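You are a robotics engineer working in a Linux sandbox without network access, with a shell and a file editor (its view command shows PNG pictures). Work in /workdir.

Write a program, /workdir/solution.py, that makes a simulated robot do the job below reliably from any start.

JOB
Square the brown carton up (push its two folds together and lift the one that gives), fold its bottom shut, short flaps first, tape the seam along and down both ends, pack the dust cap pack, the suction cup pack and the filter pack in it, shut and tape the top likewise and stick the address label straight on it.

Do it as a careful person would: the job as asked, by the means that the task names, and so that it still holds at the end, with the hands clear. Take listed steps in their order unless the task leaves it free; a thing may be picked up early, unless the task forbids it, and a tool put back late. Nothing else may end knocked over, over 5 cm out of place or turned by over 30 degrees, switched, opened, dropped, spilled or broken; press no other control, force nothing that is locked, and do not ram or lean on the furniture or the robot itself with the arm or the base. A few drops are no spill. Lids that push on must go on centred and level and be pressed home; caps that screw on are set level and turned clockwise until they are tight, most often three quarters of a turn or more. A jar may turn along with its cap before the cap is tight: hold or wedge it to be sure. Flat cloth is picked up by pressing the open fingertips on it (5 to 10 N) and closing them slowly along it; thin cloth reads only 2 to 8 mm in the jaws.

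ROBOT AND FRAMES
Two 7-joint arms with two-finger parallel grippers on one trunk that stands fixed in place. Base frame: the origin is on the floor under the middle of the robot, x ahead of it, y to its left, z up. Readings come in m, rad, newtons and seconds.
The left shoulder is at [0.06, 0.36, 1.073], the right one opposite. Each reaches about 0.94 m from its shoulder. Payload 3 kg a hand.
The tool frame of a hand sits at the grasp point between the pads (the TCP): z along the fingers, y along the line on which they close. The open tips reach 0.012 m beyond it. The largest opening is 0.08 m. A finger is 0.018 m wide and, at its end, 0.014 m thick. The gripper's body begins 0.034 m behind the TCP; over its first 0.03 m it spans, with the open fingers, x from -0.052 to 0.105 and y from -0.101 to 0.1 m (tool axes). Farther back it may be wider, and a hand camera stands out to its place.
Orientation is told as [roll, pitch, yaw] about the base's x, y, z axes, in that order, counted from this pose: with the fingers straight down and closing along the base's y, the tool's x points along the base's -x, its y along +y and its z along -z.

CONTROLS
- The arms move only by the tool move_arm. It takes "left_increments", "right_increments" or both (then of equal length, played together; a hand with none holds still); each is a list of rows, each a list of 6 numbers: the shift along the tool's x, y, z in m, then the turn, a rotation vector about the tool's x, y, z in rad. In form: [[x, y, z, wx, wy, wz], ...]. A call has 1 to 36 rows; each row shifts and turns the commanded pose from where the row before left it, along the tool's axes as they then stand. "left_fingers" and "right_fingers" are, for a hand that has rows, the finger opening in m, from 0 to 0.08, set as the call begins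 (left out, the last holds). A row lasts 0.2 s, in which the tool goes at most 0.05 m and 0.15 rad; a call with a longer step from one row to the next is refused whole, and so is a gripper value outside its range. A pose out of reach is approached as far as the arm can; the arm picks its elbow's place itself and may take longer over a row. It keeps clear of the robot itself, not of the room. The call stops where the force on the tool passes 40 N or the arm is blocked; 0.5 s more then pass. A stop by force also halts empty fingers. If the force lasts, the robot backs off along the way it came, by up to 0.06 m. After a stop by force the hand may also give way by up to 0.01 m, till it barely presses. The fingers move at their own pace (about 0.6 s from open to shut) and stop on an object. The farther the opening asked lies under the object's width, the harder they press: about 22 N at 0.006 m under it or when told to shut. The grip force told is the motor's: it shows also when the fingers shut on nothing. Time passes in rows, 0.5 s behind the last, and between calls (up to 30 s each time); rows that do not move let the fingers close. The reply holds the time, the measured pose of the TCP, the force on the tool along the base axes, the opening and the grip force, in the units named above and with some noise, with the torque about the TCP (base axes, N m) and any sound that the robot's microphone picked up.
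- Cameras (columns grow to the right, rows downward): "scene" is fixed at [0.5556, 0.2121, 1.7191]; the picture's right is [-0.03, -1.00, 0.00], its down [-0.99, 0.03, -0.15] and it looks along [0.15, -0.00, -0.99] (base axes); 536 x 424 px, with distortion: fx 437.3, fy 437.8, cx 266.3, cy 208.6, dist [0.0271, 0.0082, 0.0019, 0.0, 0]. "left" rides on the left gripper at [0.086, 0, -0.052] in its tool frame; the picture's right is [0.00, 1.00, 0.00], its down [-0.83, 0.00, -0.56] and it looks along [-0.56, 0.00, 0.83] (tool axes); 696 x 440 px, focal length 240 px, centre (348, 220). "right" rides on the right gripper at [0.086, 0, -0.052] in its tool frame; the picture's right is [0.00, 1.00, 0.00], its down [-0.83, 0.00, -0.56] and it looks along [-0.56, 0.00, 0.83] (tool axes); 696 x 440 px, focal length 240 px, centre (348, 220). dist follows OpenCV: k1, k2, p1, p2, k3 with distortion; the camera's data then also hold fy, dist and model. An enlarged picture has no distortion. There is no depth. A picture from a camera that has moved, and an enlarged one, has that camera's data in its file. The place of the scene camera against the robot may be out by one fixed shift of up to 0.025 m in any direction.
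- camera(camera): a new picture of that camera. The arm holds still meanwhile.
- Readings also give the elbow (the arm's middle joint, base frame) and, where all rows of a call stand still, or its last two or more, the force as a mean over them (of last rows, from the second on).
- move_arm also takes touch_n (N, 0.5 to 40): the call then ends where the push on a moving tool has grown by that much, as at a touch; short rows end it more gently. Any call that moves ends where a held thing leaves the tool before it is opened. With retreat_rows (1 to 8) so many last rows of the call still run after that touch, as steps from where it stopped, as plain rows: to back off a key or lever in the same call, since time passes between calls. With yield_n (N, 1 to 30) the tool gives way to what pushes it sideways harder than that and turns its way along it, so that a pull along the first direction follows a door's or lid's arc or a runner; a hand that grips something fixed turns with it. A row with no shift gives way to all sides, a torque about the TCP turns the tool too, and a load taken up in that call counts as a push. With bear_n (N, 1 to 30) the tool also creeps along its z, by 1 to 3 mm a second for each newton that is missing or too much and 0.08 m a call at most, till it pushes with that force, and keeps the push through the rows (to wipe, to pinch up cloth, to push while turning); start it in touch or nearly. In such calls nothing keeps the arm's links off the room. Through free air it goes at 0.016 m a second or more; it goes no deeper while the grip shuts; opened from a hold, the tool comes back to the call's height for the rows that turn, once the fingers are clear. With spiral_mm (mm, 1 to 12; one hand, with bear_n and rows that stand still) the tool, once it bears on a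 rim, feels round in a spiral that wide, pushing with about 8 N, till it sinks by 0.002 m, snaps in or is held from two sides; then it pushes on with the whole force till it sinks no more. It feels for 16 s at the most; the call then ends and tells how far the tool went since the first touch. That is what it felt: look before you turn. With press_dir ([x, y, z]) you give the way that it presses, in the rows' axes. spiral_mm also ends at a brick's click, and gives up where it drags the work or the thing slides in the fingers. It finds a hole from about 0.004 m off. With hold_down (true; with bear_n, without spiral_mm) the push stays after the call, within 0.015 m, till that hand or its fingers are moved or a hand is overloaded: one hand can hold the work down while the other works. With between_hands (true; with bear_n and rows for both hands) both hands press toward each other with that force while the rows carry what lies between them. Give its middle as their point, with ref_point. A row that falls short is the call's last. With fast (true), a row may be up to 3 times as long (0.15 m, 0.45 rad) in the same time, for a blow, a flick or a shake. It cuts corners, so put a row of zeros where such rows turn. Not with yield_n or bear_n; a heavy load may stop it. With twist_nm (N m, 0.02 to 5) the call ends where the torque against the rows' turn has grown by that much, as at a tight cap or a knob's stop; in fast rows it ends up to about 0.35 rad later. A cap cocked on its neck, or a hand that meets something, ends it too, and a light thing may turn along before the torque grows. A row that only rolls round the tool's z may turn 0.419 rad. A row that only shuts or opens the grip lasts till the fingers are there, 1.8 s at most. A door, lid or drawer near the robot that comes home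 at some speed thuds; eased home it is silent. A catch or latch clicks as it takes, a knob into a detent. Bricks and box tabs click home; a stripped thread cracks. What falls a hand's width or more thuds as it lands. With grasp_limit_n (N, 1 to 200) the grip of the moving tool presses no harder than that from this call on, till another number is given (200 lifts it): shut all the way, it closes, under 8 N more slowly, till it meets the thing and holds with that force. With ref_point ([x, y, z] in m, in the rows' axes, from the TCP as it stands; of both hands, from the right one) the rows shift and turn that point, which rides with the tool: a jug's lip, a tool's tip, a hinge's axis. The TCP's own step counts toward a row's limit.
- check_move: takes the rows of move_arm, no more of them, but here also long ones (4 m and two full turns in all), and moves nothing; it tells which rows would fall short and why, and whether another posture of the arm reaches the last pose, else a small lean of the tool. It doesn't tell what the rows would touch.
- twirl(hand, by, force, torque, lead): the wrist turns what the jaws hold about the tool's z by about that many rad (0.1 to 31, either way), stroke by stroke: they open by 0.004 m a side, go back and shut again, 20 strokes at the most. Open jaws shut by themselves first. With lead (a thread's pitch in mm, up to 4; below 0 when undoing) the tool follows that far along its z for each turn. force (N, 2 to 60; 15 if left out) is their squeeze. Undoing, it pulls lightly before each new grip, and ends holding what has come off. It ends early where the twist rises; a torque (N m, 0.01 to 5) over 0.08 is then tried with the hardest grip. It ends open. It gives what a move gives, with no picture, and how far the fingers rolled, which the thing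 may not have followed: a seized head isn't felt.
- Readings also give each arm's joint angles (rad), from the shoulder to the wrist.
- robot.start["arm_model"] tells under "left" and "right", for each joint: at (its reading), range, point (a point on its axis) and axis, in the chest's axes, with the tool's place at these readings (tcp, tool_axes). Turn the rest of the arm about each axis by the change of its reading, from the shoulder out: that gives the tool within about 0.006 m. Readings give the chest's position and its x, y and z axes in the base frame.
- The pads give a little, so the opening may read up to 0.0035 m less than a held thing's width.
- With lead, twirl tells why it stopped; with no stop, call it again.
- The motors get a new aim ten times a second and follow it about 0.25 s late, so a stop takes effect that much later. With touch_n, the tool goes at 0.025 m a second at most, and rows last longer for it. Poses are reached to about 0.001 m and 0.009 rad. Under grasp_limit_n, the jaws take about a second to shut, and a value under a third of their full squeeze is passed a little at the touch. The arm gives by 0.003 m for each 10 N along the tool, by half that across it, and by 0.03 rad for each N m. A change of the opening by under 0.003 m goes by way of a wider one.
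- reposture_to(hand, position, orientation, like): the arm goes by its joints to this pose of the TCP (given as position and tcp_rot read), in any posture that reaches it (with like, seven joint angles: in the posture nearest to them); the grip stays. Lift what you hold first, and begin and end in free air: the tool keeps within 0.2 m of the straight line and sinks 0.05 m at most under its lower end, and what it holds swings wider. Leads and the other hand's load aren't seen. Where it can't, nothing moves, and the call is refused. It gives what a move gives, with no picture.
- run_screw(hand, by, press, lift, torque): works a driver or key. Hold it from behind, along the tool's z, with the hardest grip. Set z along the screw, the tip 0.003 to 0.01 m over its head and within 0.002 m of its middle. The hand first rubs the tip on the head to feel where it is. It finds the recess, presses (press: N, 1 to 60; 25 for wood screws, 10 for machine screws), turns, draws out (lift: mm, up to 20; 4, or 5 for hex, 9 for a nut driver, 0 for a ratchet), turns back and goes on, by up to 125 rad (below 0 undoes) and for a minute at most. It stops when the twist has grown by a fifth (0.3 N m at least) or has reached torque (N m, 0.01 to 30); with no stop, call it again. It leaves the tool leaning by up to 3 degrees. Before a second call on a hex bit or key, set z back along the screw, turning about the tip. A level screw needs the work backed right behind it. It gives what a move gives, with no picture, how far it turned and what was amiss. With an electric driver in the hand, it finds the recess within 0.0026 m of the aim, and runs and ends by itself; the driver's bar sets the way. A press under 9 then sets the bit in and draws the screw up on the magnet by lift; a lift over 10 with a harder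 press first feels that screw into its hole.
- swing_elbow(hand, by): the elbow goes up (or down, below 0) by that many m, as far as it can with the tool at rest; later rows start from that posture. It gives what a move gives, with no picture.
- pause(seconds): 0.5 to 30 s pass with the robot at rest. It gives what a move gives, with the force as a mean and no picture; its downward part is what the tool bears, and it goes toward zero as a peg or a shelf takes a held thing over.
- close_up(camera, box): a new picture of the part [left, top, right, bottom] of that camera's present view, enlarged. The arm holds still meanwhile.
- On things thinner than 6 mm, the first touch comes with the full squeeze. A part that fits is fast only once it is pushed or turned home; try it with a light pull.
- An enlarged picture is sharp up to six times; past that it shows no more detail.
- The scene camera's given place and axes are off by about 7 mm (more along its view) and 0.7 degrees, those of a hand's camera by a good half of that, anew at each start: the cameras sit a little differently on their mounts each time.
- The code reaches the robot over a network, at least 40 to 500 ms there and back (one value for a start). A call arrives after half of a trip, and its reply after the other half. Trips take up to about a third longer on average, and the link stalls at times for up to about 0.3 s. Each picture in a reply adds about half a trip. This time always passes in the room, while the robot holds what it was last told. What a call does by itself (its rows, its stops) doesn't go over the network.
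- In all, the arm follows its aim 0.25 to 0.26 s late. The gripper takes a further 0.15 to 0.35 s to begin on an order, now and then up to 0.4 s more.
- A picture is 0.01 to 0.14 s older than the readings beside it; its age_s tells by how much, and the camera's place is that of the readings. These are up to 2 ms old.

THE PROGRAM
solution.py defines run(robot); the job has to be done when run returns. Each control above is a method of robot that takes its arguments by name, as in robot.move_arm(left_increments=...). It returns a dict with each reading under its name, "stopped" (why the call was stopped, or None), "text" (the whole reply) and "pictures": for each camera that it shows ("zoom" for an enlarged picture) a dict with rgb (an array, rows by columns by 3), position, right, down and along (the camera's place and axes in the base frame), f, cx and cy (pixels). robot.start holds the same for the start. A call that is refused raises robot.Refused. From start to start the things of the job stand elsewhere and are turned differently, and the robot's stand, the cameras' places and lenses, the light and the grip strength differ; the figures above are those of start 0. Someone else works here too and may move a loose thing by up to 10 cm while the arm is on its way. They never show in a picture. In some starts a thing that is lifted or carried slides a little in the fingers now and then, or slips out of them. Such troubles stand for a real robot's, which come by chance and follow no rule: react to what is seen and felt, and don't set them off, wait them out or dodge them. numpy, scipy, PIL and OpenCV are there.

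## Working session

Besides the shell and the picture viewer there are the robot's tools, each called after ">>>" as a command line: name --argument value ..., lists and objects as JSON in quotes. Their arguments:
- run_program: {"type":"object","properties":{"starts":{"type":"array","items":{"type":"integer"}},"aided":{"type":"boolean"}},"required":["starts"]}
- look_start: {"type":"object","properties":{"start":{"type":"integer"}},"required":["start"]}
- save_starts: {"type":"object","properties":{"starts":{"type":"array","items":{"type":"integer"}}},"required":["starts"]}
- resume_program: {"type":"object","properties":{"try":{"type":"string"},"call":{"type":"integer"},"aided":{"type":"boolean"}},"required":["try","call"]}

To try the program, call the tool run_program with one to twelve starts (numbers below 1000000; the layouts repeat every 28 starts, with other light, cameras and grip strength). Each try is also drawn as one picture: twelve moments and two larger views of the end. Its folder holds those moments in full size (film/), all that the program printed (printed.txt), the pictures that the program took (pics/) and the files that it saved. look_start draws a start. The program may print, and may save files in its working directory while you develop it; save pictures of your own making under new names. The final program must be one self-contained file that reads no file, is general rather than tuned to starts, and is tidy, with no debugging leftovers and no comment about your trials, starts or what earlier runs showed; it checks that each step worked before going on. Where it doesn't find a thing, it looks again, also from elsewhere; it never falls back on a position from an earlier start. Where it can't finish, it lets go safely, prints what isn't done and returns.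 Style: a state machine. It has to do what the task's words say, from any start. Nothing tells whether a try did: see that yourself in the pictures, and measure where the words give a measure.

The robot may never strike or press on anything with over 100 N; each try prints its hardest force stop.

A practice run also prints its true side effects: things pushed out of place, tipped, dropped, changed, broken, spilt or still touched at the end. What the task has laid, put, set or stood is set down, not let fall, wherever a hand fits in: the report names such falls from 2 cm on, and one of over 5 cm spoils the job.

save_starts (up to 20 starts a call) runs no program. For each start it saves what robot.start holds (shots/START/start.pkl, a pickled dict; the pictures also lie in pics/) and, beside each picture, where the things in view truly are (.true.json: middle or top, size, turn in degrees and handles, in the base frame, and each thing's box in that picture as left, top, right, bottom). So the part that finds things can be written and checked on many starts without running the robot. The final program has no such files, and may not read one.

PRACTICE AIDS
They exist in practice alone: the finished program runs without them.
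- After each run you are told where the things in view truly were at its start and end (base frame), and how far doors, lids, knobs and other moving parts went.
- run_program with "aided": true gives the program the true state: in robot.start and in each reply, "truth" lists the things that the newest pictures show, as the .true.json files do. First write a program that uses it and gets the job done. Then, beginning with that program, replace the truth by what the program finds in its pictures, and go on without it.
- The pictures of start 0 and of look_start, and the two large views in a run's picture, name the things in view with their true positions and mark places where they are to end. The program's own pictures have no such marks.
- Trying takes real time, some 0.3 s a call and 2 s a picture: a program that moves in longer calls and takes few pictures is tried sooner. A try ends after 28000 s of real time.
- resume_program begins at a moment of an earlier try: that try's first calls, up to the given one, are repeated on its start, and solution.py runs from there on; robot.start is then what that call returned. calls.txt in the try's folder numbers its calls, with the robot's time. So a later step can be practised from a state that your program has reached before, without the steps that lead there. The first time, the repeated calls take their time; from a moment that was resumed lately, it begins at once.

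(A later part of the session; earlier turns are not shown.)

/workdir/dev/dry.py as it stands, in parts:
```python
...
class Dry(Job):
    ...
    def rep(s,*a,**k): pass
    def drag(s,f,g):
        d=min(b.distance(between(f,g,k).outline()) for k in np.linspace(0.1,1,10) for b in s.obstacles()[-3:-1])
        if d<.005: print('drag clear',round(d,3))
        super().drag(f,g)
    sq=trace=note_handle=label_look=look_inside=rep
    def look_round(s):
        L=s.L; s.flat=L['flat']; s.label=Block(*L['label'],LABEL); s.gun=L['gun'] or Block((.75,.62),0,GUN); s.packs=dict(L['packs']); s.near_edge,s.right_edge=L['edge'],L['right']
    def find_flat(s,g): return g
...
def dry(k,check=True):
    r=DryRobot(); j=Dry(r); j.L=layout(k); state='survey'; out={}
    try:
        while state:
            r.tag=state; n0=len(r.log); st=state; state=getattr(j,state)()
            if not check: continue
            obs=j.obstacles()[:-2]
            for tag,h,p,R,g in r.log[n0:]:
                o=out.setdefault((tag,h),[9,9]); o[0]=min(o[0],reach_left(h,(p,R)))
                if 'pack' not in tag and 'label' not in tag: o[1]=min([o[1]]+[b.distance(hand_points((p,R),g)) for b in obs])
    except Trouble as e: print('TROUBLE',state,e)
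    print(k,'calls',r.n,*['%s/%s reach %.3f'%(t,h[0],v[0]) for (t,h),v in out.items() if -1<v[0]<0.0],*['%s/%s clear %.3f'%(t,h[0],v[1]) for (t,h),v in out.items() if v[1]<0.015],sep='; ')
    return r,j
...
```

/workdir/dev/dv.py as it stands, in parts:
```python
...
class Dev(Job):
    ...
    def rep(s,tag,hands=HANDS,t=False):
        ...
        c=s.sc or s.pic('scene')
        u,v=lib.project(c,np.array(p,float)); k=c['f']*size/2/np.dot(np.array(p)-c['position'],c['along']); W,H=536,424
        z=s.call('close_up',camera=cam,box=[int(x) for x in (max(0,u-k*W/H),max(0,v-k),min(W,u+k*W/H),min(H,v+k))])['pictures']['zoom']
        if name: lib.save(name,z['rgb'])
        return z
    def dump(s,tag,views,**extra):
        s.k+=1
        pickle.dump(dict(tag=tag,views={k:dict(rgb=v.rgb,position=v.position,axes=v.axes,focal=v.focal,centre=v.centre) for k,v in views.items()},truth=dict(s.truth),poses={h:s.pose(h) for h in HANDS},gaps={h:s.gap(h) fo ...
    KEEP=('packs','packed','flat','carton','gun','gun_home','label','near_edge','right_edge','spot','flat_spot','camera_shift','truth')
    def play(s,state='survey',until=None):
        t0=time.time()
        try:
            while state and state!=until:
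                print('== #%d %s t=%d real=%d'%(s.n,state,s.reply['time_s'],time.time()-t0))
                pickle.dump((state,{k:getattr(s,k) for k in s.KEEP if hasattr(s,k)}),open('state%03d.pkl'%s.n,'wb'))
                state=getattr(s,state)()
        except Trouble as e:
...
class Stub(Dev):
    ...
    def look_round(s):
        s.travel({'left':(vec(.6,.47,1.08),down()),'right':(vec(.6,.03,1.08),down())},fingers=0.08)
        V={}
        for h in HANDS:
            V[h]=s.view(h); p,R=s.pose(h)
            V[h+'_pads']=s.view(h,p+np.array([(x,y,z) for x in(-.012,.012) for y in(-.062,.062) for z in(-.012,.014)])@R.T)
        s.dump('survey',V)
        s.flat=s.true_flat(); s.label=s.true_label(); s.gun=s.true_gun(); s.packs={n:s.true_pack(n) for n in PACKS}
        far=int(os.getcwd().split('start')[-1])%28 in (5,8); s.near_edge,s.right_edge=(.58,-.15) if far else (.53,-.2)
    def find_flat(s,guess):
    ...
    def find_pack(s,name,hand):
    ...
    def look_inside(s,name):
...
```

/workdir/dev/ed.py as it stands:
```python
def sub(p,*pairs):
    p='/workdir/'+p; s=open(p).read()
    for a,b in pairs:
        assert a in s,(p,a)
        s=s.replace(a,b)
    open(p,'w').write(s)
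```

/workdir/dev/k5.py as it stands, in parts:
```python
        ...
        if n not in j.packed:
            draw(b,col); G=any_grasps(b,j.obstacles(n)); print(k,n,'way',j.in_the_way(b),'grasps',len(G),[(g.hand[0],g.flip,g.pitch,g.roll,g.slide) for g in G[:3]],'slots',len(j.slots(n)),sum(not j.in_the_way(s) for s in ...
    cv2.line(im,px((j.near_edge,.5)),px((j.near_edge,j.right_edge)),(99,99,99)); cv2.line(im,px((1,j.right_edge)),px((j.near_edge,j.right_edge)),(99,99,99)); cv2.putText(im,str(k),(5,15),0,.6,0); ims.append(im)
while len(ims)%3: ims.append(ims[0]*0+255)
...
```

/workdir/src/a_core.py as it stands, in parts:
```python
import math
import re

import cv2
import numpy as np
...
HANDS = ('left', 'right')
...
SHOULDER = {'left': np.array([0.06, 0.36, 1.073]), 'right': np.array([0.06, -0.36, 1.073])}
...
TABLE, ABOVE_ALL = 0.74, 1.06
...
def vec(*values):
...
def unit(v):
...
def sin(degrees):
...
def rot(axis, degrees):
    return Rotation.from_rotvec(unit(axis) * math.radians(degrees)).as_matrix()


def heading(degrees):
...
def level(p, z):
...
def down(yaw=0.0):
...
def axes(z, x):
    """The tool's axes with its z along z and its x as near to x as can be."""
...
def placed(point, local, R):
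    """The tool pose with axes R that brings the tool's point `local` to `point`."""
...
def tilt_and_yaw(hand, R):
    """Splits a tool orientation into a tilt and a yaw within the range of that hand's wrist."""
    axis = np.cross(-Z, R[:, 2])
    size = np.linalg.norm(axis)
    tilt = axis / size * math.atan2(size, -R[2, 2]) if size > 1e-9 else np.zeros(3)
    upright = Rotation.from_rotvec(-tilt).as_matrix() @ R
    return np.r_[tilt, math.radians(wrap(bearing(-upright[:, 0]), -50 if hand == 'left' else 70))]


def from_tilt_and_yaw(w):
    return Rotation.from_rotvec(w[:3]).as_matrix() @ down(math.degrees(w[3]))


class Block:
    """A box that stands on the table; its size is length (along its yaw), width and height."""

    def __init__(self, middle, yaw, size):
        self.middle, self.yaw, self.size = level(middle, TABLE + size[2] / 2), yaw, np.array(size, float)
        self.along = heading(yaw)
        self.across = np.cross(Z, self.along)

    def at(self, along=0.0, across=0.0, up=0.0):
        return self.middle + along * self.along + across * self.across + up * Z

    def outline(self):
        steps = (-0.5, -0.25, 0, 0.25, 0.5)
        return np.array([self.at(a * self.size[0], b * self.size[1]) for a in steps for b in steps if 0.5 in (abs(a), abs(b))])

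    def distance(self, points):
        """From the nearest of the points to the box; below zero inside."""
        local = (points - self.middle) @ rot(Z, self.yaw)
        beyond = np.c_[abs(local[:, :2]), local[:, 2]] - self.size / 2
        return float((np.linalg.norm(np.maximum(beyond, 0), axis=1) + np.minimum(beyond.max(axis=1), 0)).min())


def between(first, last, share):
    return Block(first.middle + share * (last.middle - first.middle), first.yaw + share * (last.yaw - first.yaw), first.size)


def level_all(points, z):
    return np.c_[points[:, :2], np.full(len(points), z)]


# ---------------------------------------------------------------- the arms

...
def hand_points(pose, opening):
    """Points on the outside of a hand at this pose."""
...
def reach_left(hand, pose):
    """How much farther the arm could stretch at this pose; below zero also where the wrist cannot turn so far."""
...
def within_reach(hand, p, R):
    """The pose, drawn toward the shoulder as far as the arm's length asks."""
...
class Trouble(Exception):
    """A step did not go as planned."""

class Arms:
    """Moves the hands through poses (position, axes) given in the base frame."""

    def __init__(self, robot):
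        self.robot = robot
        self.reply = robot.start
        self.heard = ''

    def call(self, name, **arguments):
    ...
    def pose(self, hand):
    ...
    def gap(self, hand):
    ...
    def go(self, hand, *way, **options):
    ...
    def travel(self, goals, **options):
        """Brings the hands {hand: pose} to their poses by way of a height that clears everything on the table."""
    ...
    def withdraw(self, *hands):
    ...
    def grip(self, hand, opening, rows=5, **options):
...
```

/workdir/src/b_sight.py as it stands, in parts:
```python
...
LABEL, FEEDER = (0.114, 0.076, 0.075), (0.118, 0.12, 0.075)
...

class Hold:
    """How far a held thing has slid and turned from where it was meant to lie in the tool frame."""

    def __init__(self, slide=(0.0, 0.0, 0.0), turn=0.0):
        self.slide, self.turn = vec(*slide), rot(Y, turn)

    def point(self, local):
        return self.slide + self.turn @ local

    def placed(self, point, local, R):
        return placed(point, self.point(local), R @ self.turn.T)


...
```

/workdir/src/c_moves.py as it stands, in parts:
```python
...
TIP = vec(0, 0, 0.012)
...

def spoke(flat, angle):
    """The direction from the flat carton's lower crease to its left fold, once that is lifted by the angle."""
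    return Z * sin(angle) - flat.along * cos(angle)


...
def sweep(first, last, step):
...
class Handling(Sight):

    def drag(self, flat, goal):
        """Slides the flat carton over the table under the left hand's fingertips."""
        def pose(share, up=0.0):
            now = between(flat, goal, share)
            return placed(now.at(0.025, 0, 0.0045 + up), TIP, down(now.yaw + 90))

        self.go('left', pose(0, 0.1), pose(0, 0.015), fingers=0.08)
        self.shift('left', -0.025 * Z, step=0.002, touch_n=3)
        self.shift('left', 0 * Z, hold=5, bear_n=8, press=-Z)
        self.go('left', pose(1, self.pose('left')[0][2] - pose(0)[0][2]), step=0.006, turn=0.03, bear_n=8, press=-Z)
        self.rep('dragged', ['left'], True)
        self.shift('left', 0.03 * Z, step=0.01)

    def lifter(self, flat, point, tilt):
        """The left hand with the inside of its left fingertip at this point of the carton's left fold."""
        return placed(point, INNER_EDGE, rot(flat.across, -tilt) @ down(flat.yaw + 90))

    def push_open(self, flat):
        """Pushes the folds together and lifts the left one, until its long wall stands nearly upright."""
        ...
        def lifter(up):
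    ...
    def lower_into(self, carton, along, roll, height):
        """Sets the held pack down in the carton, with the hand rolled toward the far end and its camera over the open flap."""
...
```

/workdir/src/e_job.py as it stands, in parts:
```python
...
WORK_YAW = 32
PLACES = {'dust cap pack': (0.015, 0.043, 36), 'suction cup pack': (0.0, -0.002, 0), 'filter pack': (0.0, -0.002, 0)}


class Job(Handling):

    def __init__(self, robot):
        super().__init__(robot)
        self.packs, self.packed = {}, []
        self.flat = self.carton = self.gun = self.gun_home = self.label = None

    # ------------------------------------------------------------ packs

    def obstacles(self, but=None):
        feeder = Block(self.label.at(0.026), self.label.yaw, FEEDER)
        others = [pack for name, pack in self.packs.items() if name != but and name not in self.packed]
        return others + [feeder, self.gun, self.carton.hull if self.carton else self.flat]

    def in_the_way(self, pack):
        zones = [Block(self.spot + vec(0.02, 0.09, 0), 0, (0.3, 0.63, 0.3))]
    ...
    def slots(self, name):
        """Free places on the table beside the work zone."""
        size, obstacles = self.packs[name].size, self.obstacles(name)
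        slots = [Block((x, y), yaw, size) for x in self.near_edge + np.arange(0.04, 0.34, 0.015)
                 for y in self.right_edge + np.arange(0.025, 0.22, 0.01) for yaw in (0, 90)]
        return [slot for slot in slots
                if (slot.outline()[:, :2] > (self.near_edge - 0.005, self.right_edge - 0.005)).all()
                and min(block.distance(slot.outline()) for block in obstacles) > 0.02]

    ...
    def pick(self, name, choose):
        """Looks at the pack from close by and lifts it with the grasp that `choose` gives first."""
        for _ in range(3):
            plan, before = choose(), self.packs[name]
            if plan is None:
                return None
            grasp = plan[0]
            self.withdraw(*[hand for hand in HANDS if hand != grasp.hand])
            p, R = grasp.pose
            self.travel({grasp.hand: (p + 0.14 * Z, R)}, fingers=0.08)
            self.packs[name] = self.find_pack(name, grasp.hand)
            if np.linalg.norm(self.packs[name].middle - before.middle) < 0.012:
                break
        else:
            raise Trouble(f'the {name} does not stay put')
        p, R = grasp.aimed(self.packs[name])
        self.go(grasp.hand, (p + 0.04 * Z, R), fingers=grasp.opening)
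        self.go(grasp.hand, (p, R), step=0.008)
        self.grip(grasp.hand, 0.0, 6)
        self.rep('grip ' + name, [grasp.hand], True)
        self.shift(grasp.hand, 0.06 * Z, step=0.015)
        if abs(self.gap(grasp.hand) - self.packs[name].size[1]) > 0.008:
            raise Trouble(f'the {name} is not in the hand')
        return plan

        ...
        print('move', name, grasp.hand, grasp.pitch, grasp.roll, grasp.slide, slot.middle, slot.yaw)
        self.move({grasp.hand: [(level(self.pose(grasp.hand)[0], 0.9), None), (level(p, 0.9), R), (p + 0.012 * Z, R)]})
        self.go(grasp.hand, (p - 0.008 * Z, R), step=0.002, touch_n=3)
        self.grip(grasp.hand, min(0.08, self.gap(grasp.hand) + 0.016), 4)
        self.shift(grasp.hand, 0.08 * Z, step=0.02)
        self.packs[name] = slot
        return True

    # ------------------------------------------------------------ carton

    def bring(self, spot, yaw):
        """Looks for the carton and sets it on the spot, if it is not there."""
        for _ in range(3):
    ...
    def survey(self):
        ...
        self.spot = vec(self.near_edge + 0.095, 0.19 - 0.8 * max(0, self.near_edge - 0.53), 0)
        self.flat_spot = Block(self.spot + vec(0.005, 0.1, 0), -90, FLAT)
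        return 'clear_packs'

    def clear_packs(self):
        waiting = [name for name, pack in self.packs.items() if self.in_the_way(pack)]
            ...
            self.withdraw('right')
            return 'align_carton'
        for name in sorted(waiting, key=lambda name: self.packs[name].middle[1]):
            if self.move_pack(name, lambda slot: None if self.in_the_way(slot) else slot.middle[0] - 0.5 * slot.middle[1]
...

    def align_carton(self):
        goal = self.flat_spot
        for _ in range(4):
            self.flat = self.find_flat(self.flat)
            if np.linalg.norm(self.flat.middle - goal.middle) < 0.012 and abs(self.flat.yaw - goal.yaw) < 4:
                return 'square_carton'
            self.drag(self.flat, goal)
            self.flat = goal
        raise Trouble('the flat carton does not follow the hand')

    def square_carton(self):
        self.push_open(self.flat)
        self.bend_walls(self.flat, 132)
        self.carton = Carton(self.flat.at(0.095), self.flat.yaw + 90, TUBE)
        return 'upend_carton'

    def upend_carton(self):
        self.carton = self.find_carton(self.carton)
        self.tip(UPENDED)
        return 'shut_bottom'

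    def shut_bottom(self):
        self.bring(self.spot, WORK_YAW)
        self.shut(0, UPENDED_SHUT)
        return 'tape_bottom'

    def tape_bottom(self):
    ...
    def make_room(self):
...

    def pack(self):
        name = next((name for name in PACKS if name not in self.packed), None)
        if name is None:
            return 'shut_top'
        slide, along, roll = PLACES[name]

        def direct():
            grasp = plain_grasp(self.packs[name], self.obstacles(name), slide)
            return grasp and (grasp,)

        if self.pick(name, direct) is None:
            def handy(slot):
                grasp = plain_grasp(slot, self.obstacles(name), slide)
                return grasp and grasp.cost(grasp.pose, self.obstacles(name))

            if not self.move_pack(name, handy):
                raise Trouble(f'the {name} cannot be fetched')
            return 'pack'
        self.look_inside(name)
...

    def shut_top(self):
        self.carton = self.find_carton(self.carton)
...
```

View /workdir/view/a.png

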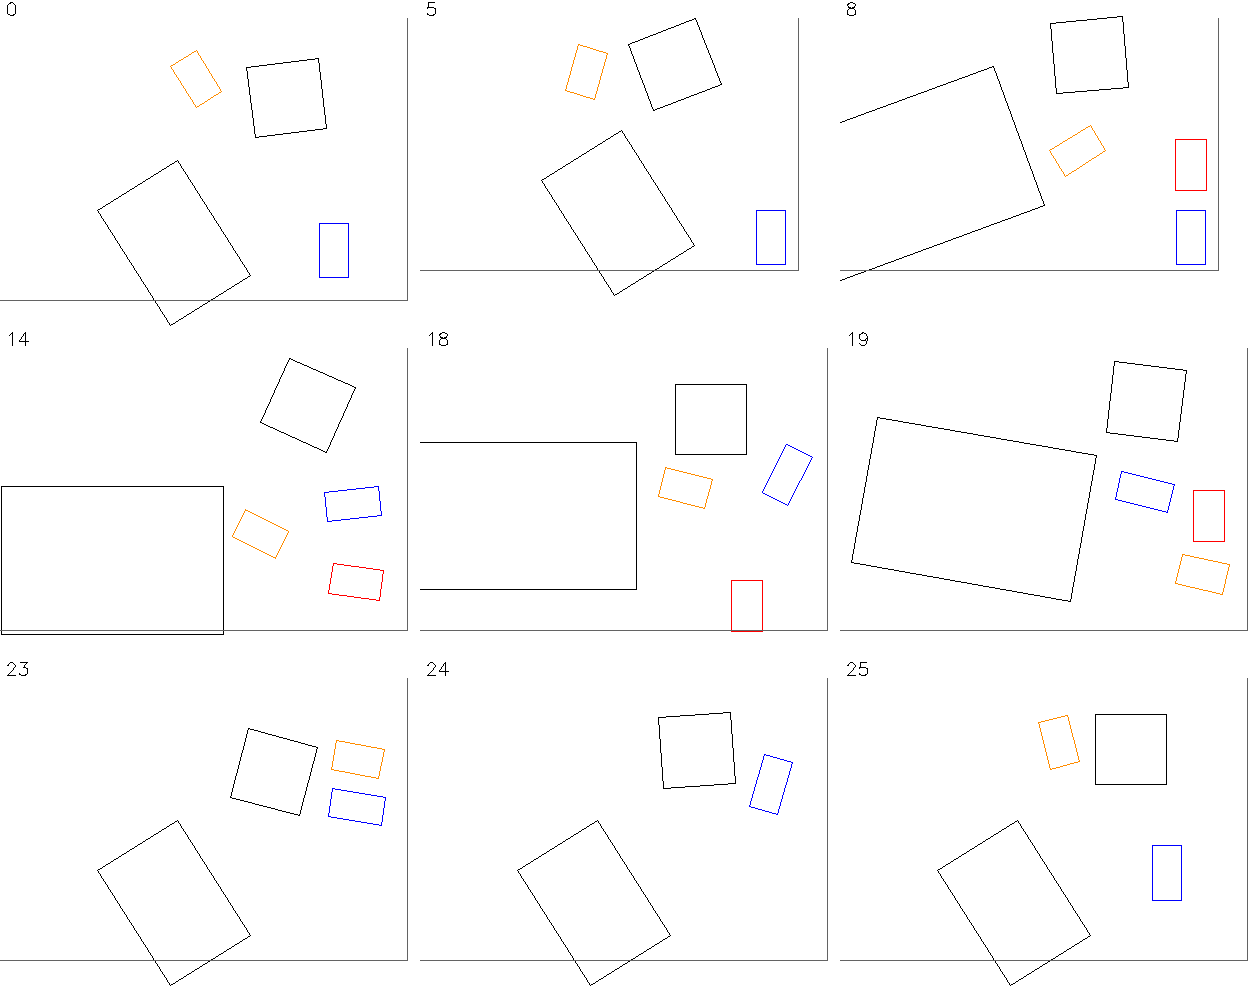

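```bash
cd /workdir; cat > src/d_things.py <<'E'


# ---------------------------------------------------------------- handling the packs

def pose_cost(hand, pose, opening, obstacles):
    """Zero for a pose with room and reach to spare; None if the hand cannot take it."""
    reach = min(reach_left(hand, pose), reach_left(hand, (pose[0] + 0.05 * Z, pose[1])))
    if reach < 0.005:
        return None
    points = hand_points(pose, opening)
    room = min([points[:, 2].min() - TABLE] + [block.distance(points) for block in obstacles])
    return None if room < 0.005 else 150 * max(0, 0.013 - room) + 30 * max(0, 0.02 - reach)


def ranked(choices, cost_of):
    """The choices whose cost is not None, cheapest first."""
    rated = [(cost_of(choice), choice) for choice in choices]
    return [choice for cost, choice in sorted((r for r in rated if r[0] is not None), key=lambda r: r[0])]


class Grasp:
    """A grasp of a pack across its width, from above: pitched about the closing line, rolled about the pack's length."""

    def __init__(self, hand, flip, pitch=0, roll=0, slide=0.0):
        self.hand, self.flip, self.pitch, self.roll, self.slide = hand, flip, pitch, roll, slide
        self.effort = abs(pitch) / 30 + abs(roll) / 15 + abs(slide) / 0.04

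    def opening(self, pack):
        return min(0.08, pack.size[1] + 0.018 + 0.0005 * abs(self.roll))

    def holding(self, pack):
        """The tool's pose once the pack, at this place, lies true between the pads."""
        yaw, depth = pack.yaw + self.flip, 0.002 + 0.0003 * abs(self.roll) + 0.0001 * abs(self.pitch)
        p = pack.at(up=pack.size[2] / 2 - depth) - self.slide * heading(yaw)
        return p, rot(heading(yaw + 90), self.pitch) @ down(yaw)

    def aimed(self, pack):
        p, R = self.holding(pack)
        return p, rot(pack.along, self.roll) @ R

    def cost(self, pack, obstacles, setting_down=False):
        cost = pose_cost(self.hand, self.holding(pack) if setting_down else self.aimed(pack), self.opening(pack), obstacles)
        return None if cost is None else cost + self.effort


PLAIN_GRASPS = [Grasp(hand, flip) for hand in HANDS for flip in (0, 180)]
ALL_GRASPS = [Grasp(hand, flip, pitch, roll, slide) for hand in HANDS for flip in (0, 180)
              for pitch in (0, -12, 12, -24, 24) for roll in (0, -10, 10) for slide in (0, -0.02, 0.02)]

# Where each pack goes in the carton: the grasp's slide, the hand's place along the carton, and its roll toward the far end.
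PLACES = {'dust cap pack': (0.015, 0.043, 36), 'suction cup pack': (0.0, -0.002, 0), 'filter pack': (0.0, -0.002, 0)}


class Packing(Handling):

    def obstacles(self, but=None):
        others = [pack for name, pack in self.packs.items() if name != but]
        feeder = Block(self.label.at(0.026), self.label.yaw, FEEDER)
        return others + [feeder, self.gun, self.carton.hull if self.carton else self.flat]

    def in_the_way(self, pack):
        """Whether the pack lies where the carton and the hands will work, or out of reach behind that."""
        zones = [Block(self.spot + vec(0.02, 0.16, 0), 0, (0.3, 0.77, 0.04)), Block(self.spot + vec(0.3, 0.26, 0), 0, (0.3, 0.6, 0.04))]
        if not self.carton:
            zones += [between(self.flat, self.flat_spot, share) for share in (0.2, 0.4, 0.6, 0.8)]
        return min(zone.gap_to(pack) for zone in zones) < 0.003

    def free(self, pack, obstacles, room):
        outline = pack.outline()
        return (outline[:, 0].min() > self.table.near - 0.003 and self.table.right - 0.003 < outline[:, 1].min()
                and outline[:, 1].max() < self.table.left and min(block.gap_to(pack) for block in obstacles) > room)

    def packing_grasp(self, name, pack):
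        grasps = [Grasp('left', flip, slide=PLACES[name][0]) for flip in (0, 180)]
        return next(iter(ranked(grasps, lambda grasp: grasp.cost(pack, self.obstacles(name)))), None)

    def plan_move(self, name, parking):
        """A grasp of the pack and a place to set it down: out of the way if parking, else fit for the packing grasp."""
        pack, obstacles = self.packs[name], self.obstacles(name)
        grasps = ranked(ALL_GRASPS, lambda grasp: grasp.cost(pack, obstacles))[:20]

        def slot_cost(slot):
            if not self.free(slot, obstacles, 0.025) or parking and self.in_the_way(slot):
                return None
            grasp = self.packing_grasp(name, slot)
            if grasp is None:
                return 3 + slot.middle[0] if parking else None
            return grasp.cost(slot, obstacles) + slot.middle[0] + 0.5 * np.linalg.norm(slot.middle - self.spot)

        rows = np.r_[self.table.right + np.arange(0.025, 0.2, 0.015), self.spot[1] + np.arange(0.58, 0.75, 0.04)]
        slots = ranked([Block((x, y), yaw, pack.size) for x in self.table.near + np.arange(0.05, 0.32, 0.02) for y in rows
                        for yaw in (0, 90, 180, 270)] if grasps else [], slot_cost)
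        options = []
        for grasp in grasps:
            for slot in slots:
                cost = grasp.cost(slot, obstacles, True)
                if cost is not None and cost < grasp.effort + 0.3:
                    options.append((grasp.cost(pack, obstacles) + slot_cost(slot), grasp, slot))
                    break
        return min(options, key=lambda option: option[0])[1:] if options else None

    def plan_slide(self, name):
        """A fingertip pose on the pack, and a short slide after which the pack is easy to grasp."""
        pack, obstacles = self.packs[name], self.obstacles(name)

        def fingertip(hand, yaw, lean):
            away = unit(level(pack.middle - SHOULDER[hand], 0))
            return hand, placed(pack.at(up=pack.size[2] / 2 + 0.0002 * lean), TIP, rot(np.cross(away, Z), lean) @ down(yaw))

        def touch_cost(touch, shift=0 * Z):
            hand, (p, R) = touch
            cost = pose_cost(hand, (p + shift, R), 0.01, obstacles)
            return None if cost is None else cost + 1 + R[2, 2]

        touches = ranked([fingertip(hand, yaw, lean) for hand in HANDS for yaw in range(0, 360, 20) for lean in (0, 15, 30, 40)],
                         touch_cost)
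        room = min(0.005, min(block.gap_to(pack) for block in obstacles) - 0.001)
        for length in (0.03, 0.05, 0.08, 0.11, 0.15):
            for angle in sorted(range(0, 360, 15), key=cos):
                shift = length * heading(angle)
                way = [Block(pack.middle + share * shift, pack.yaw, pack.size) for share in sweep(0, 1, 0.01 / length)]
                if all(self.free(place, obstacles, room) for place in way) and any(
                        (grasp.cost(way[-1], obstacles) or 0) < 0.1 and grasp.cost(way[-1], obstacles) is not None for grasp in PLAIN_GRASPS):
                    for touch in touches:
                        if None not in (touch_cost(touch, shift / 2), touch_cost(touch, shift)):
                            return *touch, shift
        return None

    def hover(self, name, hand, pose):
        """Looks at the pack from above the pose; tells whether it still lies where it was seen before."""
        before = self.packs[name]
        self.withdraw(*[other for other in HANDS if other != hand])
        self.travel({hand: (pose[0] + 0.14 * Z, pose[1])}, fingers=0.08)
        self.packs[name] = self.find_pack(name, hand)
        return np.linalg.norm(self.packs[name].middle - before.middle) < 0.008 and abs(self.packs[name].yaw - before.yaw) < 8

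    def lift(self, name, grasp):
        pack, hand = self.packs[name], grasp.hand
        p, R = grasp.aimed(pack)
        self.go(hand, (p + 0.045 * Z, R), fingers=grasp.opening(pack))
        self.go(hand, (p, R), step=0.008)
        self.grip(hand, 0.0, 6)
        self.rep('grip ' + name, [hand], True)
        self.shift(hand, 0.07 * Z, step=0.015)
        if abs(self.gap(hand) - pack.size[1]) > 0.008:
            raise Trouble(f'the {name} is not in the hand')

    def move_pack(self, name, parking):
        """Sets the pack down in a better place; tells whether there was a way to try."""
        plan = self.plan_move(name, parking)
        if plan and self.hover(name, plan[0].hand, plan[0].aimed(self.packs[name])):
            grasp, slot = plan
            hand, (p, R) = grasp.hand, grasp.holding(slot)
            print('move', name, grasp.hand, grasp.pitch, grasp.roll, grasp.slide, slot.middle, slot.yaw)
            self.lift(name, grasp)
            height = ABOVE_ALL if self.carton else TABLE + 0.17
            self.go(hand, within_reach(hand, level(self.pose(hand)[0], height), self.pose(hand)[1]),
                    within_reach(hand, level(p, height), R), (p + 0.05 * Z, R), (p + 0.012 * Z, R))
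            self.go(hand, (p - 0.008 * Z, R), step=0.002, touch_n=3)
            self.grip(hand, min(0.08, self.gap(hand) + 0.016), 4)
            self.shift(hand, 0.05 * Z, step=0.02)
            self.packs[name] = slot
        return bool(plan)

    def slide_pack(self, name):
        """Draws the pack out of a tight place with a fingertip; tells whether there was a way to try."""
        plan, before = self.plan_slide(name), self.packs[name]
        if plan and self.hover(name, *plan[:2]):
            hand, (p, R), shift = plan
            print('slide', name, hand, R[:, 2], shift)
            pack = self.packs[name]
            self.go(hand, (p + pack.middle - before.middle + 0.015 * Z, R), fingers=0.01)
            self.shift(hand, -0.025 * Z, step=0.002, touch_n=2)
            self.shift(hand, 0 * Z, hold=3, bear_n=5, press=-Z)
            self.shift(hand, shift, step=0.006, bear_n=5, press=-Z)
            self.shift(hand, 0.04 * Z, step=0.01)
            self.packs[name] = Block(pack.middle + shift, pack.yaw, pack.size)
        return bool(plan)

    def improve(self, names, parking):
        """One step toward a better place for one of these packs; failing that, a neighbour makes way."""
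        neighbours = [other for other in self.packs if other not in names
                      and any(self.packs[other].gap_to(self.packs[name]) < 0.08 for name in names)]
        if not (any(self.move_pack(name, parking) for name in names) or any(map(self.slide_pack, names))
                or any(self.move_pack(name, parking) for name in neighbours) or any(map(self.slide_pack, neighbours))):
            raise Trouble(f'the {names[0]} cannot be reached')
E
python3 - <<'E'
import sys; sys.path.insert(0,'dev')
from ed import sub
s=open('src/e_job.py').read()
a=s.index("    # ------------------------------------------------------------ packs"); b=s.index("    # ------------------------------------------------------------ carton")
s=s[:a]+s[b:]
a=s.index("PLACES = "); b=s.index("\n",a); s=s[:a]+s[b+1:]
s=s.replace("class Job(Handling)","class Job(Packing)").replace("self.near_edge","self.table.near")
a=s.index("        for name in sorted(waiting"); b=s.index("    def align_carton")
s=s[:a]+"""        self.improve(sorted(waiting, key=lambda name: self.packs[name].middle[0]), True)
        return 'clear_packs'

"""+s[b:]
a=s.index("    def pack(self)"); b=s.index("    def shut_top")
s=s[:a]+"""    def pack(self):
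        if not self.packs:
            return 'shut_top'
        name = next(iter(self.packs))
        grasp = self.packing_grasp(name, self.packs[name])
        if grasp is None:
            self.improve([name], False)
        elif self.hover(name, 'left', grasp.aimed(self.packs[name])):
            self.lift(name, grasp)
            self.look_inside(name)
            _, along, roll = PLACES[name]
            below = self.packed['suction cup pack'].size[2] if name == 'filter pack' else 0
            self.lower_into(self.carton, along, roll, TABLE + 0.009 + below + self.packs[name].size[2] + 0.0003 * roll)
            self.packed[name] = self.packs.pop(name)
            self.look_inside(None)
        return 'pack'

"""+s[b:]
s=s.replace("self.packs, self.packed = {}, []","self.packs, self.packed = {}, {}")
open('src/e_job.py','w').write(s)
sub('src/a_core.py',("    return Rotation.from_rotvec(unit(axis) * math.radians(degrees)).as_matrix()","    return cv2.Rodrigues(unit(axis) * math.radians(degrees))[0]"),
("    upright = Rotation.from_rotvec(-tilt).as_matrix() @ R","    upright = cv2.Rodrigues(-tilt)[0] @ R"),
("    return Rotation.from_rotvec(w[:3]).as_matrix() @ down","    return cv2.Rodrigues(w[:3])[0] @ down"),
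("    axis = np.cross(-Z, R[:, 2])\n","    axis = vec(R[1, 2], -R[0, 2], 0)\n"),
('''

def level_all(points, z):
    return np.c_[points[:, :2], np.full(len(points), z)]
''',''),
('''        self.along = heading(yaw)
        self.across = np.cross(Z, self.along)
''','''        self.axes = rot(Z, yaw)
        self.along, self.across = self.axes.T[:2]
'''),
('''        steps = (-0.5, -0.25, 0, 0.25, 0.5)
        return np.array([self.at(a * self.size[0], b * self.size[1]) for a in steps for b in steps if 0.5 in (abs(a), abs(b))])
''','''        """Points round its foot."""
        return level(self.middle, TABLE) + (RIM * self.size) @ self.axes.T
'''),
("        local = (points - self.middle) @ rot(Z, self.yaw)\n        beyond = np.c_[abs(local[:, :2]), local[:, 2]] - self.size / 2\n","        beyond = ((points - self.middle) @ self.axes)\n        beyond[:, :2] = abs(beyond[:, :2])\n        beyond -= self.size / 2\n"),
("axis=1), 0)).min())\n","axis=1), 0)).min())\n\n    def gap_to(self, other):\n        return min(self.distance(other.outline()), other.distance(self.outline()))\n"),
("class Block:","RIM = np.array([(a, b, 0) for a in range(-2, 3) for b in range(-2, 3) if 2 in (abs(a), abs(b))]) / 4\n\n\nclass Block:"),
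("import re\n","import re\nfrom collections import Counter, namedtuple\n"))
sub('src/b_sight.py',("class Hold:","Table = namedtuple('Table', 'near right left')\n\n\nclass Hold:"))
sub('dev/dv.py',("'near_edge','right_edge'","'table'"),("s.near_edge,s.right_edge=(.58,-.15) if far else (.53,-.2)","s.table=Table(.58,-.15,1.) if far else Table(.53,-.2,1.)"))
sub('dev/dry.py',("s.near_edge,s.right_edge=L['edge'],L['right']","s.table=Table(L['edge'],L['right'],1.)"),("            r.tag=state;","            assert r.n<900\n            r.tag=state;"))
sub('dev/k5.py',("j.near_edge","j.table.near"),("j.right_edge","j.table.right"),("; G=any_grasps(b,j.obstacles(n)); print(k,n,'way',j.in_the_way(b),'grasps',len(G),[(g.hand[0],g.flip,g.pitch,g.roll,g.slide) for g in G[:3]],'slots',len(j.slots(n)),sum(not j.in_the_way(s) for s in j.slots(n)))",""))
E
cat > dev/alldry.sh <<'E'
cd /workdir/dev; (python3 dry.py $(seq 0 13) > /tmp/a.txt &  python3 dry.py $(seq 14 27) > /tmp/b.txt; wait); cat /tmp/a.txt /tmp/b.txt | sed 's/ pack//; s/^move //' | awk '/calls/{print buf $0; buf=""; next}{buf=buf $0 " | "}' | sed 's/  */ /g; s/ 0\.7[56][0-9]* *\]/]/g; s/dust cap/D/g; s/suction cup/S/g; s/filter/F/g; s/ 0 0 0 / /g; s/left/L/g; s/right/R/g; s/; turn_upR[^;]*01[0-9]//; s/; make_room[^;]*01[0-9]//'
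E
time bash dev/alldry.sh
```

```text
D L [ 0.58 -0.175] 0 | TROUBLE clear_packs the S cannot be reached | 0; calls; 10
D L [0.58 0.77] 0 | S L [0.58 0.89] 90 | 1; calls; 301
S L [ 0.58 -0.07] 0 | D R [ 0.58 -0.16] 0 | 2; calls; 301
D L [ 0.58 -0.175] 0 | F L [ 0.58 -0.07] 0 | S L 12 10 0 [0.58 0.81] 0 | 3; calls; 311
S L [0.58 0.81] 0 | F R [ 0.58 -0.055] 0 | 4; calls; 301
D L [ 0.63 -0.11] 0 | F L 24 0 -0.02 [0.63 0.77] 90 | S L 24 0 -0.02 [0.63 0.89] 270 | 5; calls; 311; shut_bottom/l reach -0.002
F L [ 0.58 -0.07] 0 | TROUBLE clear_packs the S cannot be reached | 6; calls; 10
D L 0 -10 0 [0.58 0.77] 0 | drag clear 0.001 | F R [ 0.58 -0.055] 0 | 7; calls; 309
D L [0.63 0.77] 0 | F L [ 0.63 -0.11] 0 | S L 0 0 0.02 [0.63 0.89] 180 | drag clear -0.002 | 8; calls; 320; shut_bottom/l reach -0.002; stick_label/r reach -0.000
D L 0 0 -0.02 [ 0.58 -0.07] 0 | S L [ 0.58 -0.16] 0 | F R [ 0.58 -0.055] 0 | 9; calls; 311
D L [0.58 0.77] 0 | S R -12 0 0 [ 0.66 -0.025] 180 | 10; calls; 301
S L [0.58 0.81] 0 | D R [ 0.64 -0.04] 0 | 11; calls; 301
F L [ 0.58 -0.07] 0 | S L -12 0 0 [ 0.58 -0.16] 0 | D R [ 0.68 -0.025] 270 | 12; calls; 311
D L [ 0.58 -0.175] 0 | S L 0 10 0 [0.58 0.81] 0 | 13; calls; 301
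S L [0.58 0.81] 0 | F R -12 0 0 [ 0.58 -0.055] 0 | 14; calls; 301
F L [ 0.58 -0.07] 0 | D L [ 0.58 -0.16] 0 | S L -12 0 0 [0.58 0.81] 0 | 15; calls; 312
D L [0.58 0.77] 0 | S R -12 0 0.02 [ 0.58 -0.055] 0 | 16; calls; 301
D L [ 0.58 -0.07] 0 | S L [ 0.58 -0.16] 0 | F R [ 0.58 -0.055] 0 | 17; calls; 311
D L [ 0.58 -0.07] 0 | slide S L [ 0. 0. -1.] [-0.08 0. 0. ] | S L [ 0.58 -0.16] 0 | slide F R [ 0. 0. -1.] [-0.008 -0.029 0. ] | F R [ 0.58 -0.055] 0 | 18; calls; 325
D L [0.58 0.77] 0 | slide F R [ 0. 0. -1.] [-0.03 0. 0. ] | F L [0.58 0.89] 0 | 19; calls; 308
D L [ 0.58 -0.175] 0 | F L [0.58 0.81] 90 | 20; calls; 301
D L 0 0 0.02 [ 0.58 -0.07] 0 | S L 24 0 -0.02 [0.58 0.81] 0 | F R [ 0.58 -0.055] 0 | 21; calls; 311
D L [ 0.58 -0.07] 0 | S R 0 -10 0.02 [ 0.58 -0.055] 0 | F R 12 0 -0.02 [ 0.58 -0.055] 0 | 22; calls; 313
D L [ 0.58 -0.07] 0 | F R 0 0 -0.02 [ 0.58 -0.055] 0 | S R -12 10 0.02 [ 0.58 -0.145] 0 | 23; calls; 319
D L [0.58 0.77] 0 | slide F R [ 0.245 0.082 -0.966] [-0.08 0. 0. ] | F R [ 0.58 -0.055] 0 | 24; calls; 308
F L 12 0 0 [0.58 0.81] 0 | slide S L [ 0.48 -0.141 -0.866] [-0.145 -0.039 0. ] | S L [ 0.7 -0.07] 0 | 25; calls; 308
D L [ 0.58 -0.07] 0 | S R [ 0.58 -0.055] 0 | F R [ 0.58 -0.055] 0 | 26; calls; 312
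D L [ 0.58 -0.07] 0 | S L [ 0.58 -0.16] 0 | F R [ 0.58 -0.055] 0 | 27; calls; 311
real	2m52.465s
user	5m7.481s
sys	0m0.999s
```

```bash
cd /workdir; python3 - <<'E'
import sys; sys.path.insert(0,'dev')
from ed import sub
sub('src/a_core.py',('''def between(first, last, share):
    return Block(first.middle + share * (last.middle - first.middle), first.yaw + share * (last.yaw - first.yaw), first.size)


''',''))
s=open('src/c_moves.py').read()
a=s.index("    def drag("); b=s.index("    def lifter(")
s=s[:a]+'''    def drag(self, way):
        """Slides the flat carton through these places under the left hand's fingertips."""
        def pose(flat, up):
            return placed(flat.at(0.025, 0, 0.0045 + up), TIP, down(flat.yaw + 90))

        self.go('left', pose(way[0], 0.1), pose(way[0], 0.015), fingers=0.08)
        self.shift('left', -0.025 * Z, step=0.002, touch_n=3)
        self.shift('left', 0 * Z, hold=5, bear_n=8, press=-Z)
        up = self.pose('left')[0][2] - pose(way[0], 0)[0][2]
        self.go('left', *[pose(flat, up) for flat in way[1:]], step=0.007, turn=0.03, bear_n=8, press=-Z)
        self.rep('dragged', ['left'], True)
        self.shift('left', 0.03 * Z, step=0.01)

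'''+s[b:]
s=s.replace('''def spoke(flat''','''def sliding_way(first, last, obstacles):
    """Places on a way from the first to the last, bowed so that it keeps clear of the obstacles."""
    def way(bow):
        return [Block(first.middle + s * (last.middle - first.middle) + sin(180 * s) * bow,
                      first.yaw + s * (last.yaw - first.yaw), first.size) for s in np.linspace(0, 1, 9)]

    ways = [way(0 * X)] + [way(size * heading(angle)) for size in (0.015, 0.03) for angle in range(90, 271, 45)]
    return max(ways, key=lambda way: min([0.012] + [block.gap_to(place) for block in obstacles for place in way[1:-1]]))


def spoke(flat''')
open('src/c_moves.py','w').write(s)
sub('src/d_things.py',('''        if not self.carton:
            zones += [between(self.flat, self.flat_spot, share) for share in (0.2, 0.4, 0.6, 0.8)]
''',''),
('''        others = [pack for name, pack in self.packs.items() if name != but]
        feeder = Block(self.label.at(0.026), self.label.yaw, FEEDER)
        return others + [feeder, self.gun, self.carton.hull if self.carton else self.flat]
''','''        others = [pack for name, pack in self.packs.items() if name != but]
        return others + self.fixtures() + [self.carton.hull if self.carton else self.flat]
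'''),
('''    def obstacles(self''','''    def fixtures(self):
        return [Block(self.label.at(0.026), self.label.yaw, FEEDER), self.gun]

    def obstacles(self'''))
s=open('src/e_job.py').read()
a=s.index("    def clear_packs("); b=s.index("    def square_carton(")
s=s[:a]+'''    def align_carton(self):
        """Slides the flat carton to where both hands reach its folds; packs on that way are moved first."""
        goal = Block(self.spot + vec(0.005, 0.1, 0), -90, FLAT)
        if np.linalg.norm(self.flat.middle - goal.middle) < 0.012 and abs(self.flat.yaw - goal.yaw) < 4:
            return 'clear_packs'
        way = sliding_way(self.flat, goal, self.fixtures())
        blocking = [name for name, pack in self.packs.items() if min(place.gap_to(pack) for place in way[1:]) < 0.005]
        if blocking:
            self.improve(blocking, True)
            return 'align_carton'
        self.withdraw('right')
        self.flat = self.find_flat(self.flat)
        if np.linalg.norm(self.flat.middle - way[0].middle) < 0.01:
            self.drag(sliding_way(self.flat, goal, self.fixtures()))
            self.flat = self.find_flat(goal)
        return 'align_carton'

    def clear_packs(self):
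        waiting = [name for name, pack in self.packs.items() if self.in_the_way(pack)]
        if waiting:
            self.improve(waiting, True)
            return 'clear_packs'
        self.withdraw('right')
        return 'square_carton'

'''+s[b:]
s=s.replace("        self.flat_spot = Block(self.spot + vec(0.005, 0.1, 0), -90, FLAT)\n        return 'clear_packs'","        return 'align_carton'")
s=s.replace("        self.push_open(self.flat)\n","        self.flat = self.find_flat(self.flat)\n        self.push_open(self.flat)\n")
open('src/e_job.py','w').write(s)
sub('dev/dry.py',("def drag(s,f,g):\n        d=min(b.distance(between(f,g,k).outline()) for k in np.linspace(0.1,1,10) for b in s.obstacles()[-3:-1])","def drag(s,w):\n        d=min(b.gap_to(f) for f in w for b in s.obstacles()[:-1])"),("super().drag(f,g)","super().drag(w)"))
E
time bash dev/alldry.sh
```

```text
D L [ 0.58 -0.175] 0 | slide S L [ 0.485 -0.12 -0.866] [-0.078 0.078 0. ] | S L [0.58 0.81] 0 | 0; calls; 309
D L [0.58 0.77] 0 | S L [0.58 0.89] 90 | 1; calls; 303
S L [ 0.58 -0.07] 0 | D R [ 0.58 -0.16] 0 | 2; calls; 302
D L [ 0.58 -0.175] 0 | S L 12 10 0 [0.58 0.81] 0 | F L [ 0.58 -0.07] 0 | 3; calls; 312; align_carton/l clear -0.001
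S L [0.58 0.81] 0 | F R [ 0.58 -0.055] 0 | 4; calls; 303
D L [ 0.63 -0.11] 0 | S L 24 0 -0.02 [0.63 0.77] 90 | F R 12 0 0 [ 0.75 -0.125] 0 | F R [ 0.63 -0.095] 0 | 5; calls; 323; shut_bottom/l reach -0.002; align_carton/l clear -0.001
F L [ 0.58 -0.07] 0 | slide S L [ 0.488 -0.109 -0.866] [-0.077 0.021 0. ] | S L [ 0.58 -0.16] 0 | D R [ 0.68 -0.025] 90 | 6; calls; 319
drag clear -0.003 | D L 0 -10 0 [0.58 0.77] 0 | F R [ 0.58 -0.055] 0 | 7; calls; 310
D L [0.63 0.77] 0 | S L 0 0 0.02 [0.63 0.89] 180 | drag clear -0.014 | F L [ 0.63 -0.11] 0 | 8; calls; 321; shut_bottom/l reach -0.002; stick_label/r reach -0.000; align_carton/l clear -0.001
D L 0 0 -0.02 [ 0.58 -0.07] 0 | S L [ 0.58 -0.16] 0 | F R [ 0.58 -0.055] 0 | 9; calls; 312
D L [0.58 0.77] 0 | S R -12 0 0 [ 0.66 -0.025] 180 | 10; calls; 302
drag clear 0.002 | S L [0.58 0.81] 0 | D R [ 0.64 -0.04] 0 | 11; calls; 302
S L -12 0 0 [ 0.58 -0.13] 0 | F L [0.58 0.81] 0 | D R [ 0.64 -0.04] 0 | 12; calls; 312; align_carton/l clear -0.000
D L [ 0.58 -0.175] 0 | S L 0 10 0 [0.58 0.81] 0 | 13; calls; 302
S L [0.58 0.81] 0 | F R -12 0 0 [ 0.58 -0.055] 0 | 14; calls; 302
S L -12 0 0 [0.58 0.81] 0 | D L [ 0.7 -0.085] 270 | F L [ 0.58 -0.07] 0 | 15; calls; 312; align_carton/l clear -0.000
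D L [0.58 0.77] 0 | S R -12 0 0.02 [ 0.58 -0.055] 0 | 16; calls; 302
S L [ 0.58 -0.16] 0 | D L [ 0.58 -0.07] 0 | F R [ 0.58 -0.055] 0 | 17; calls; 312; align_carton/l clear -0.000
D L [ 0.58 -0.07] 0 | slide S L [ 0. 0. -1.] [-0.08 0. 0. ] | S L [ 0.58 -0.16] 0 | slide F R [ 0. 0. -1.] [-0.008 -0.029 0. ] | F R [ 0.58 -0.055] 0 | 18; calls; 326
D L [0.58 0.77] 0 | slide F R [ 0. 0. -1.] [-0.03 0. 0. ] | F L [0.58 0.89] 0 | 19; calls; 309
D L [ 0.58 -0.175] 0 | F L [0.58 0.81] 90 | 20; calls; 302
D L 0 0 0.02 [ 0.58 -0.07] 0 | S L 24 0 -0.02 [0.58 0.81] 0 | F R [ 0.58 -0.055] 0 | 21; calls; 312
D L [ 0.58 -0.07] 0 | S R 0 -10 0.02 [ 0.58 -0.055] 0 | F R 12 0 -0.02 [ 0.58 -0.055] 0 | 22; calls; 314
D L [ 0.58 -0.07] 0 | F R 0 0 -0.02 [ 0.58 -0.055] 0 | S R -12 10 0.02 [ 0.58 -0.145] 0 | 23; calls; 320
D L [0.58 0.77] 0 | slide F R [ 0.245 0.082 -0.966] [-0.08 0. 0. ] | F R [ 0.58 -0.055] 0 | 24; calls; 309
F L 12 0 0 [0.58 0.81] 0 | slide S L [ 0.48 -0.141 -0.866] [-0.078 0.078 0. ] | S L [ 0.7 -0.07] 0 | 25; calls; 310
D L [ 0.58 -0.07] 0 | S R [ 0.58 -0.055] 0 | F R [ 0.58 -0.055] 0 | 26; calls; 313
D L [ 0.58 -0.07] 0 | S L [ 0.58 -0.16] 0 | F R [ 0.58 -0.055] 0 | 27; calls; 312
real	2m16.795s
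user	4m24.273s
sys	0m0.637s
```

```bash
cd /workdir; cat > solution.py <<'E'
import sys; sys.path.insert(0,'/workdir/dev')
from dv import *
def run(robot):
    Stub(robot).play()
E
```

```text
(no output)
```

>>> run_program --starts '[0]' --aided true

```text
start 0: the program ran to its end; ended at 29 s after 17 calls; force stops 0; side effects: none; picture: runs/071_start0/film.png
truly, at the start (base frame, m): brown carton middle [0.686, 0.379, 0.742], turned -57.0 degrees; dust cap pack middle [0.656, 0.03, 0.76], turned -29.0 degrees; brown carton inside top [0.65, 0.356, 0.818], turned -57.0 degrees; suction cup pack middle [0.898, 0.153, 0.758], turned -148.0 degrees; filter pack middle [0.612, -0.077, 0.756], turned 0.0 degrees; address label middle [0.841, -0.001, 0.815], turned -83.0 degrees; brown carton left bottom flap middle [0.598, 0.364, 0.748], turned to 0.0 degrees (shut 90.0, open 0.0); brown carton front bottom flap middle [0.613, 0.332, 0.742], turned to 0.0 degrees (shut 90.0, open 0.0); brown carton left wall middle [0.667, 0.409, 0.748], turned to 2.0 degrees (shut 90.0, open 0.0); brown carton right bottom flap middle [0.718, 0.179, 0.744], turned to -0.0 degrees (shut 90.0, open 0.0); brown carton back bottom flap middle [0.695, 0.206, 0.751], turned to 0.0 degrees (shut 90.0, open 0.0); brown carton left top flap middle [0.736, 0.454, 0.748], turned to 0.0 degrees (shut 90.0, open 0.0)
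truly, at the end (base frame, m): brown carton middle [0.686, 0.379, 0.742], turned -57.0 degrees; dust cap pack middle [0.581, -0.175, 0.76], turned 1.0 degrees; brown carton inside top [0.65, 0.356, 0.818], turned -57.0 degrees; suction cup pack middle [0.898, 0.153, 0.758], turned -148.0 degrees; filter pack middle [0.612, -0.077, 0.756], turned 0.0 degrees; address label middle [0.841, -0.001, 0.815], turned -83.0 degrees; label feeder middle [0.867, 0.002, 0.777], turned -83.0 degrees; brown carton right bottom flap middle [0.718, 0.179, 0.744], turned to -0.0 degrees (shut 90.0, open 0.0); brown carton back bottom flap middle [0.695, 0.206, 0.751], turned to 0.0 degrees (shut 90.0, open 0.0)
truly, parts that move: brown carton left bottom flap turns from 90 (shut) to 0 (open) degrees: 0 at the start, 0 to 0 on the way, 0 at the end; brown carton front bottom flap turns from 90 (shut) to 0 (open) degrees: 0 at the start, 0 to 0 on the way, 0 at the end; brown carton left wall turns from 90 (shut) to 0 (open) degrees: 2 at the start, 2 to 2 on the way, 2 at the end; brown carton right bottom flap turns from 90 (shut) to 0 (open) degrees: -0 at the start, -0 to -0 on the way, -0 at the end; brown carton back bottom flap turns from 90 (shut) to 0 (open) degrees: 0 at the start, 0 to 0 on the way, 0 at the end; brown carton left top flap turns from 90 (shut) to 0 (open) degrees: 0 at the start, 0 to 0 on the way, 0 at the end; brown carton front top flap turns from 90 (shut) to 0 (open) degrees: 0 at the start, 0 to 0 on the way, 0 at the end; brown carton back wall turns from 90 (shut) to 0 (open) degrees: 178 at the start, 178 to 178 on the way, 178 at the end
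== #0 survey t=0 real=0
== #5 align_carton t=2 real=6
move dust cap pack left 0 0 0 [ 0.58  -0.175  0.76 ] 0
#11 grip dust cap pack L[0.655 0.03  0.778] F[ 0.3  0.3 -0.2] T[0.03, -0.03, 0.0] g0.0512
== #16 align_carton t=27 real=36
TROUBLE the suction cup pack cannot be reached []
#16 at L[ 0.58  -0.175  0.829] F[-0.3 -1.   0.4] T[0.03, -0.01, -0.02] g0.0673 R[ 0.45  -0.401  1.099] F[ 0.  -0.2 -0.7] T[0.02, 0.01, -0.01] g0.0798
lw=2
calls 17 real 40
```

```bash
cd /workdir; python3 - <<'E'
import sys; sys.path.insert(0,'dev')
from ed import sub
sub('src/c_moves.py',('def sliding_way(first, last, obstacles):','def sliding_way(first, last, fixtures, packs):'),
('''    ways = [way(0 * X)]''','''    def room(way, block):
        return np.clip(min(block.gap_to(place) for place in way[1:-1]), -0.01, 0.01)

    ways = [way(0 * X)]'''),
("key=lambda way: min([0.012] + [block.gap_to(place) for block in obstacles for place in way[1:-1]]))","key=lambda way: sum(5 * room(way, block) for block in fixtures) + sum(room(way, pack) for pack in packs))"),
("keeps clear of the obstacles","keeps clear of other things"))
sub('src/d_things.py',('''        if not (any(self.move_pack(name, parking) for name in names) or any(map(self.slide_pack, names))
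                or any(self.move_pack(name, parking) for name in neighbours) or any(map(self.slide_pack, neighbours))):
            raise Trouble(f'the {names[0]} cannot be reached')
''','''        return any(any(self.move_pack(name, parking) for name in group) or any(map(self.slide_pack, group))
                   for group in (names, neighbours))
'''),("failing that, a neighbour makes way.","failing that, a neighbour makes way.\n\n        Tells whether there was a step to try."))
sub('src/e_job.py',("sliding_way(self.flat, goal, self.fixtures())","sliding_way(self.flat, goal, self.fixtures(), self.packs.values())"),
('''        if blocking:
            self.improve(blocking, True)
''','''        if blocking and self.improve(blocking, True):
'''),('''            self.improve(waiting, True)
''','''            require(self.improve(waiting, True), f'the {waiting[0]} cannot be moved out of the way')
'''),("            self.improve([name], False)\n","            require(self.improve([name], False), f'the {name} cannot be reached')\n"))
sub('src/a_core.py',('''class Arms:''','''def require(condition, complaint):
    if not condition:
        raise Trouble(complaint)


class Arms:'''))
E
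```

```text
(no output)
```

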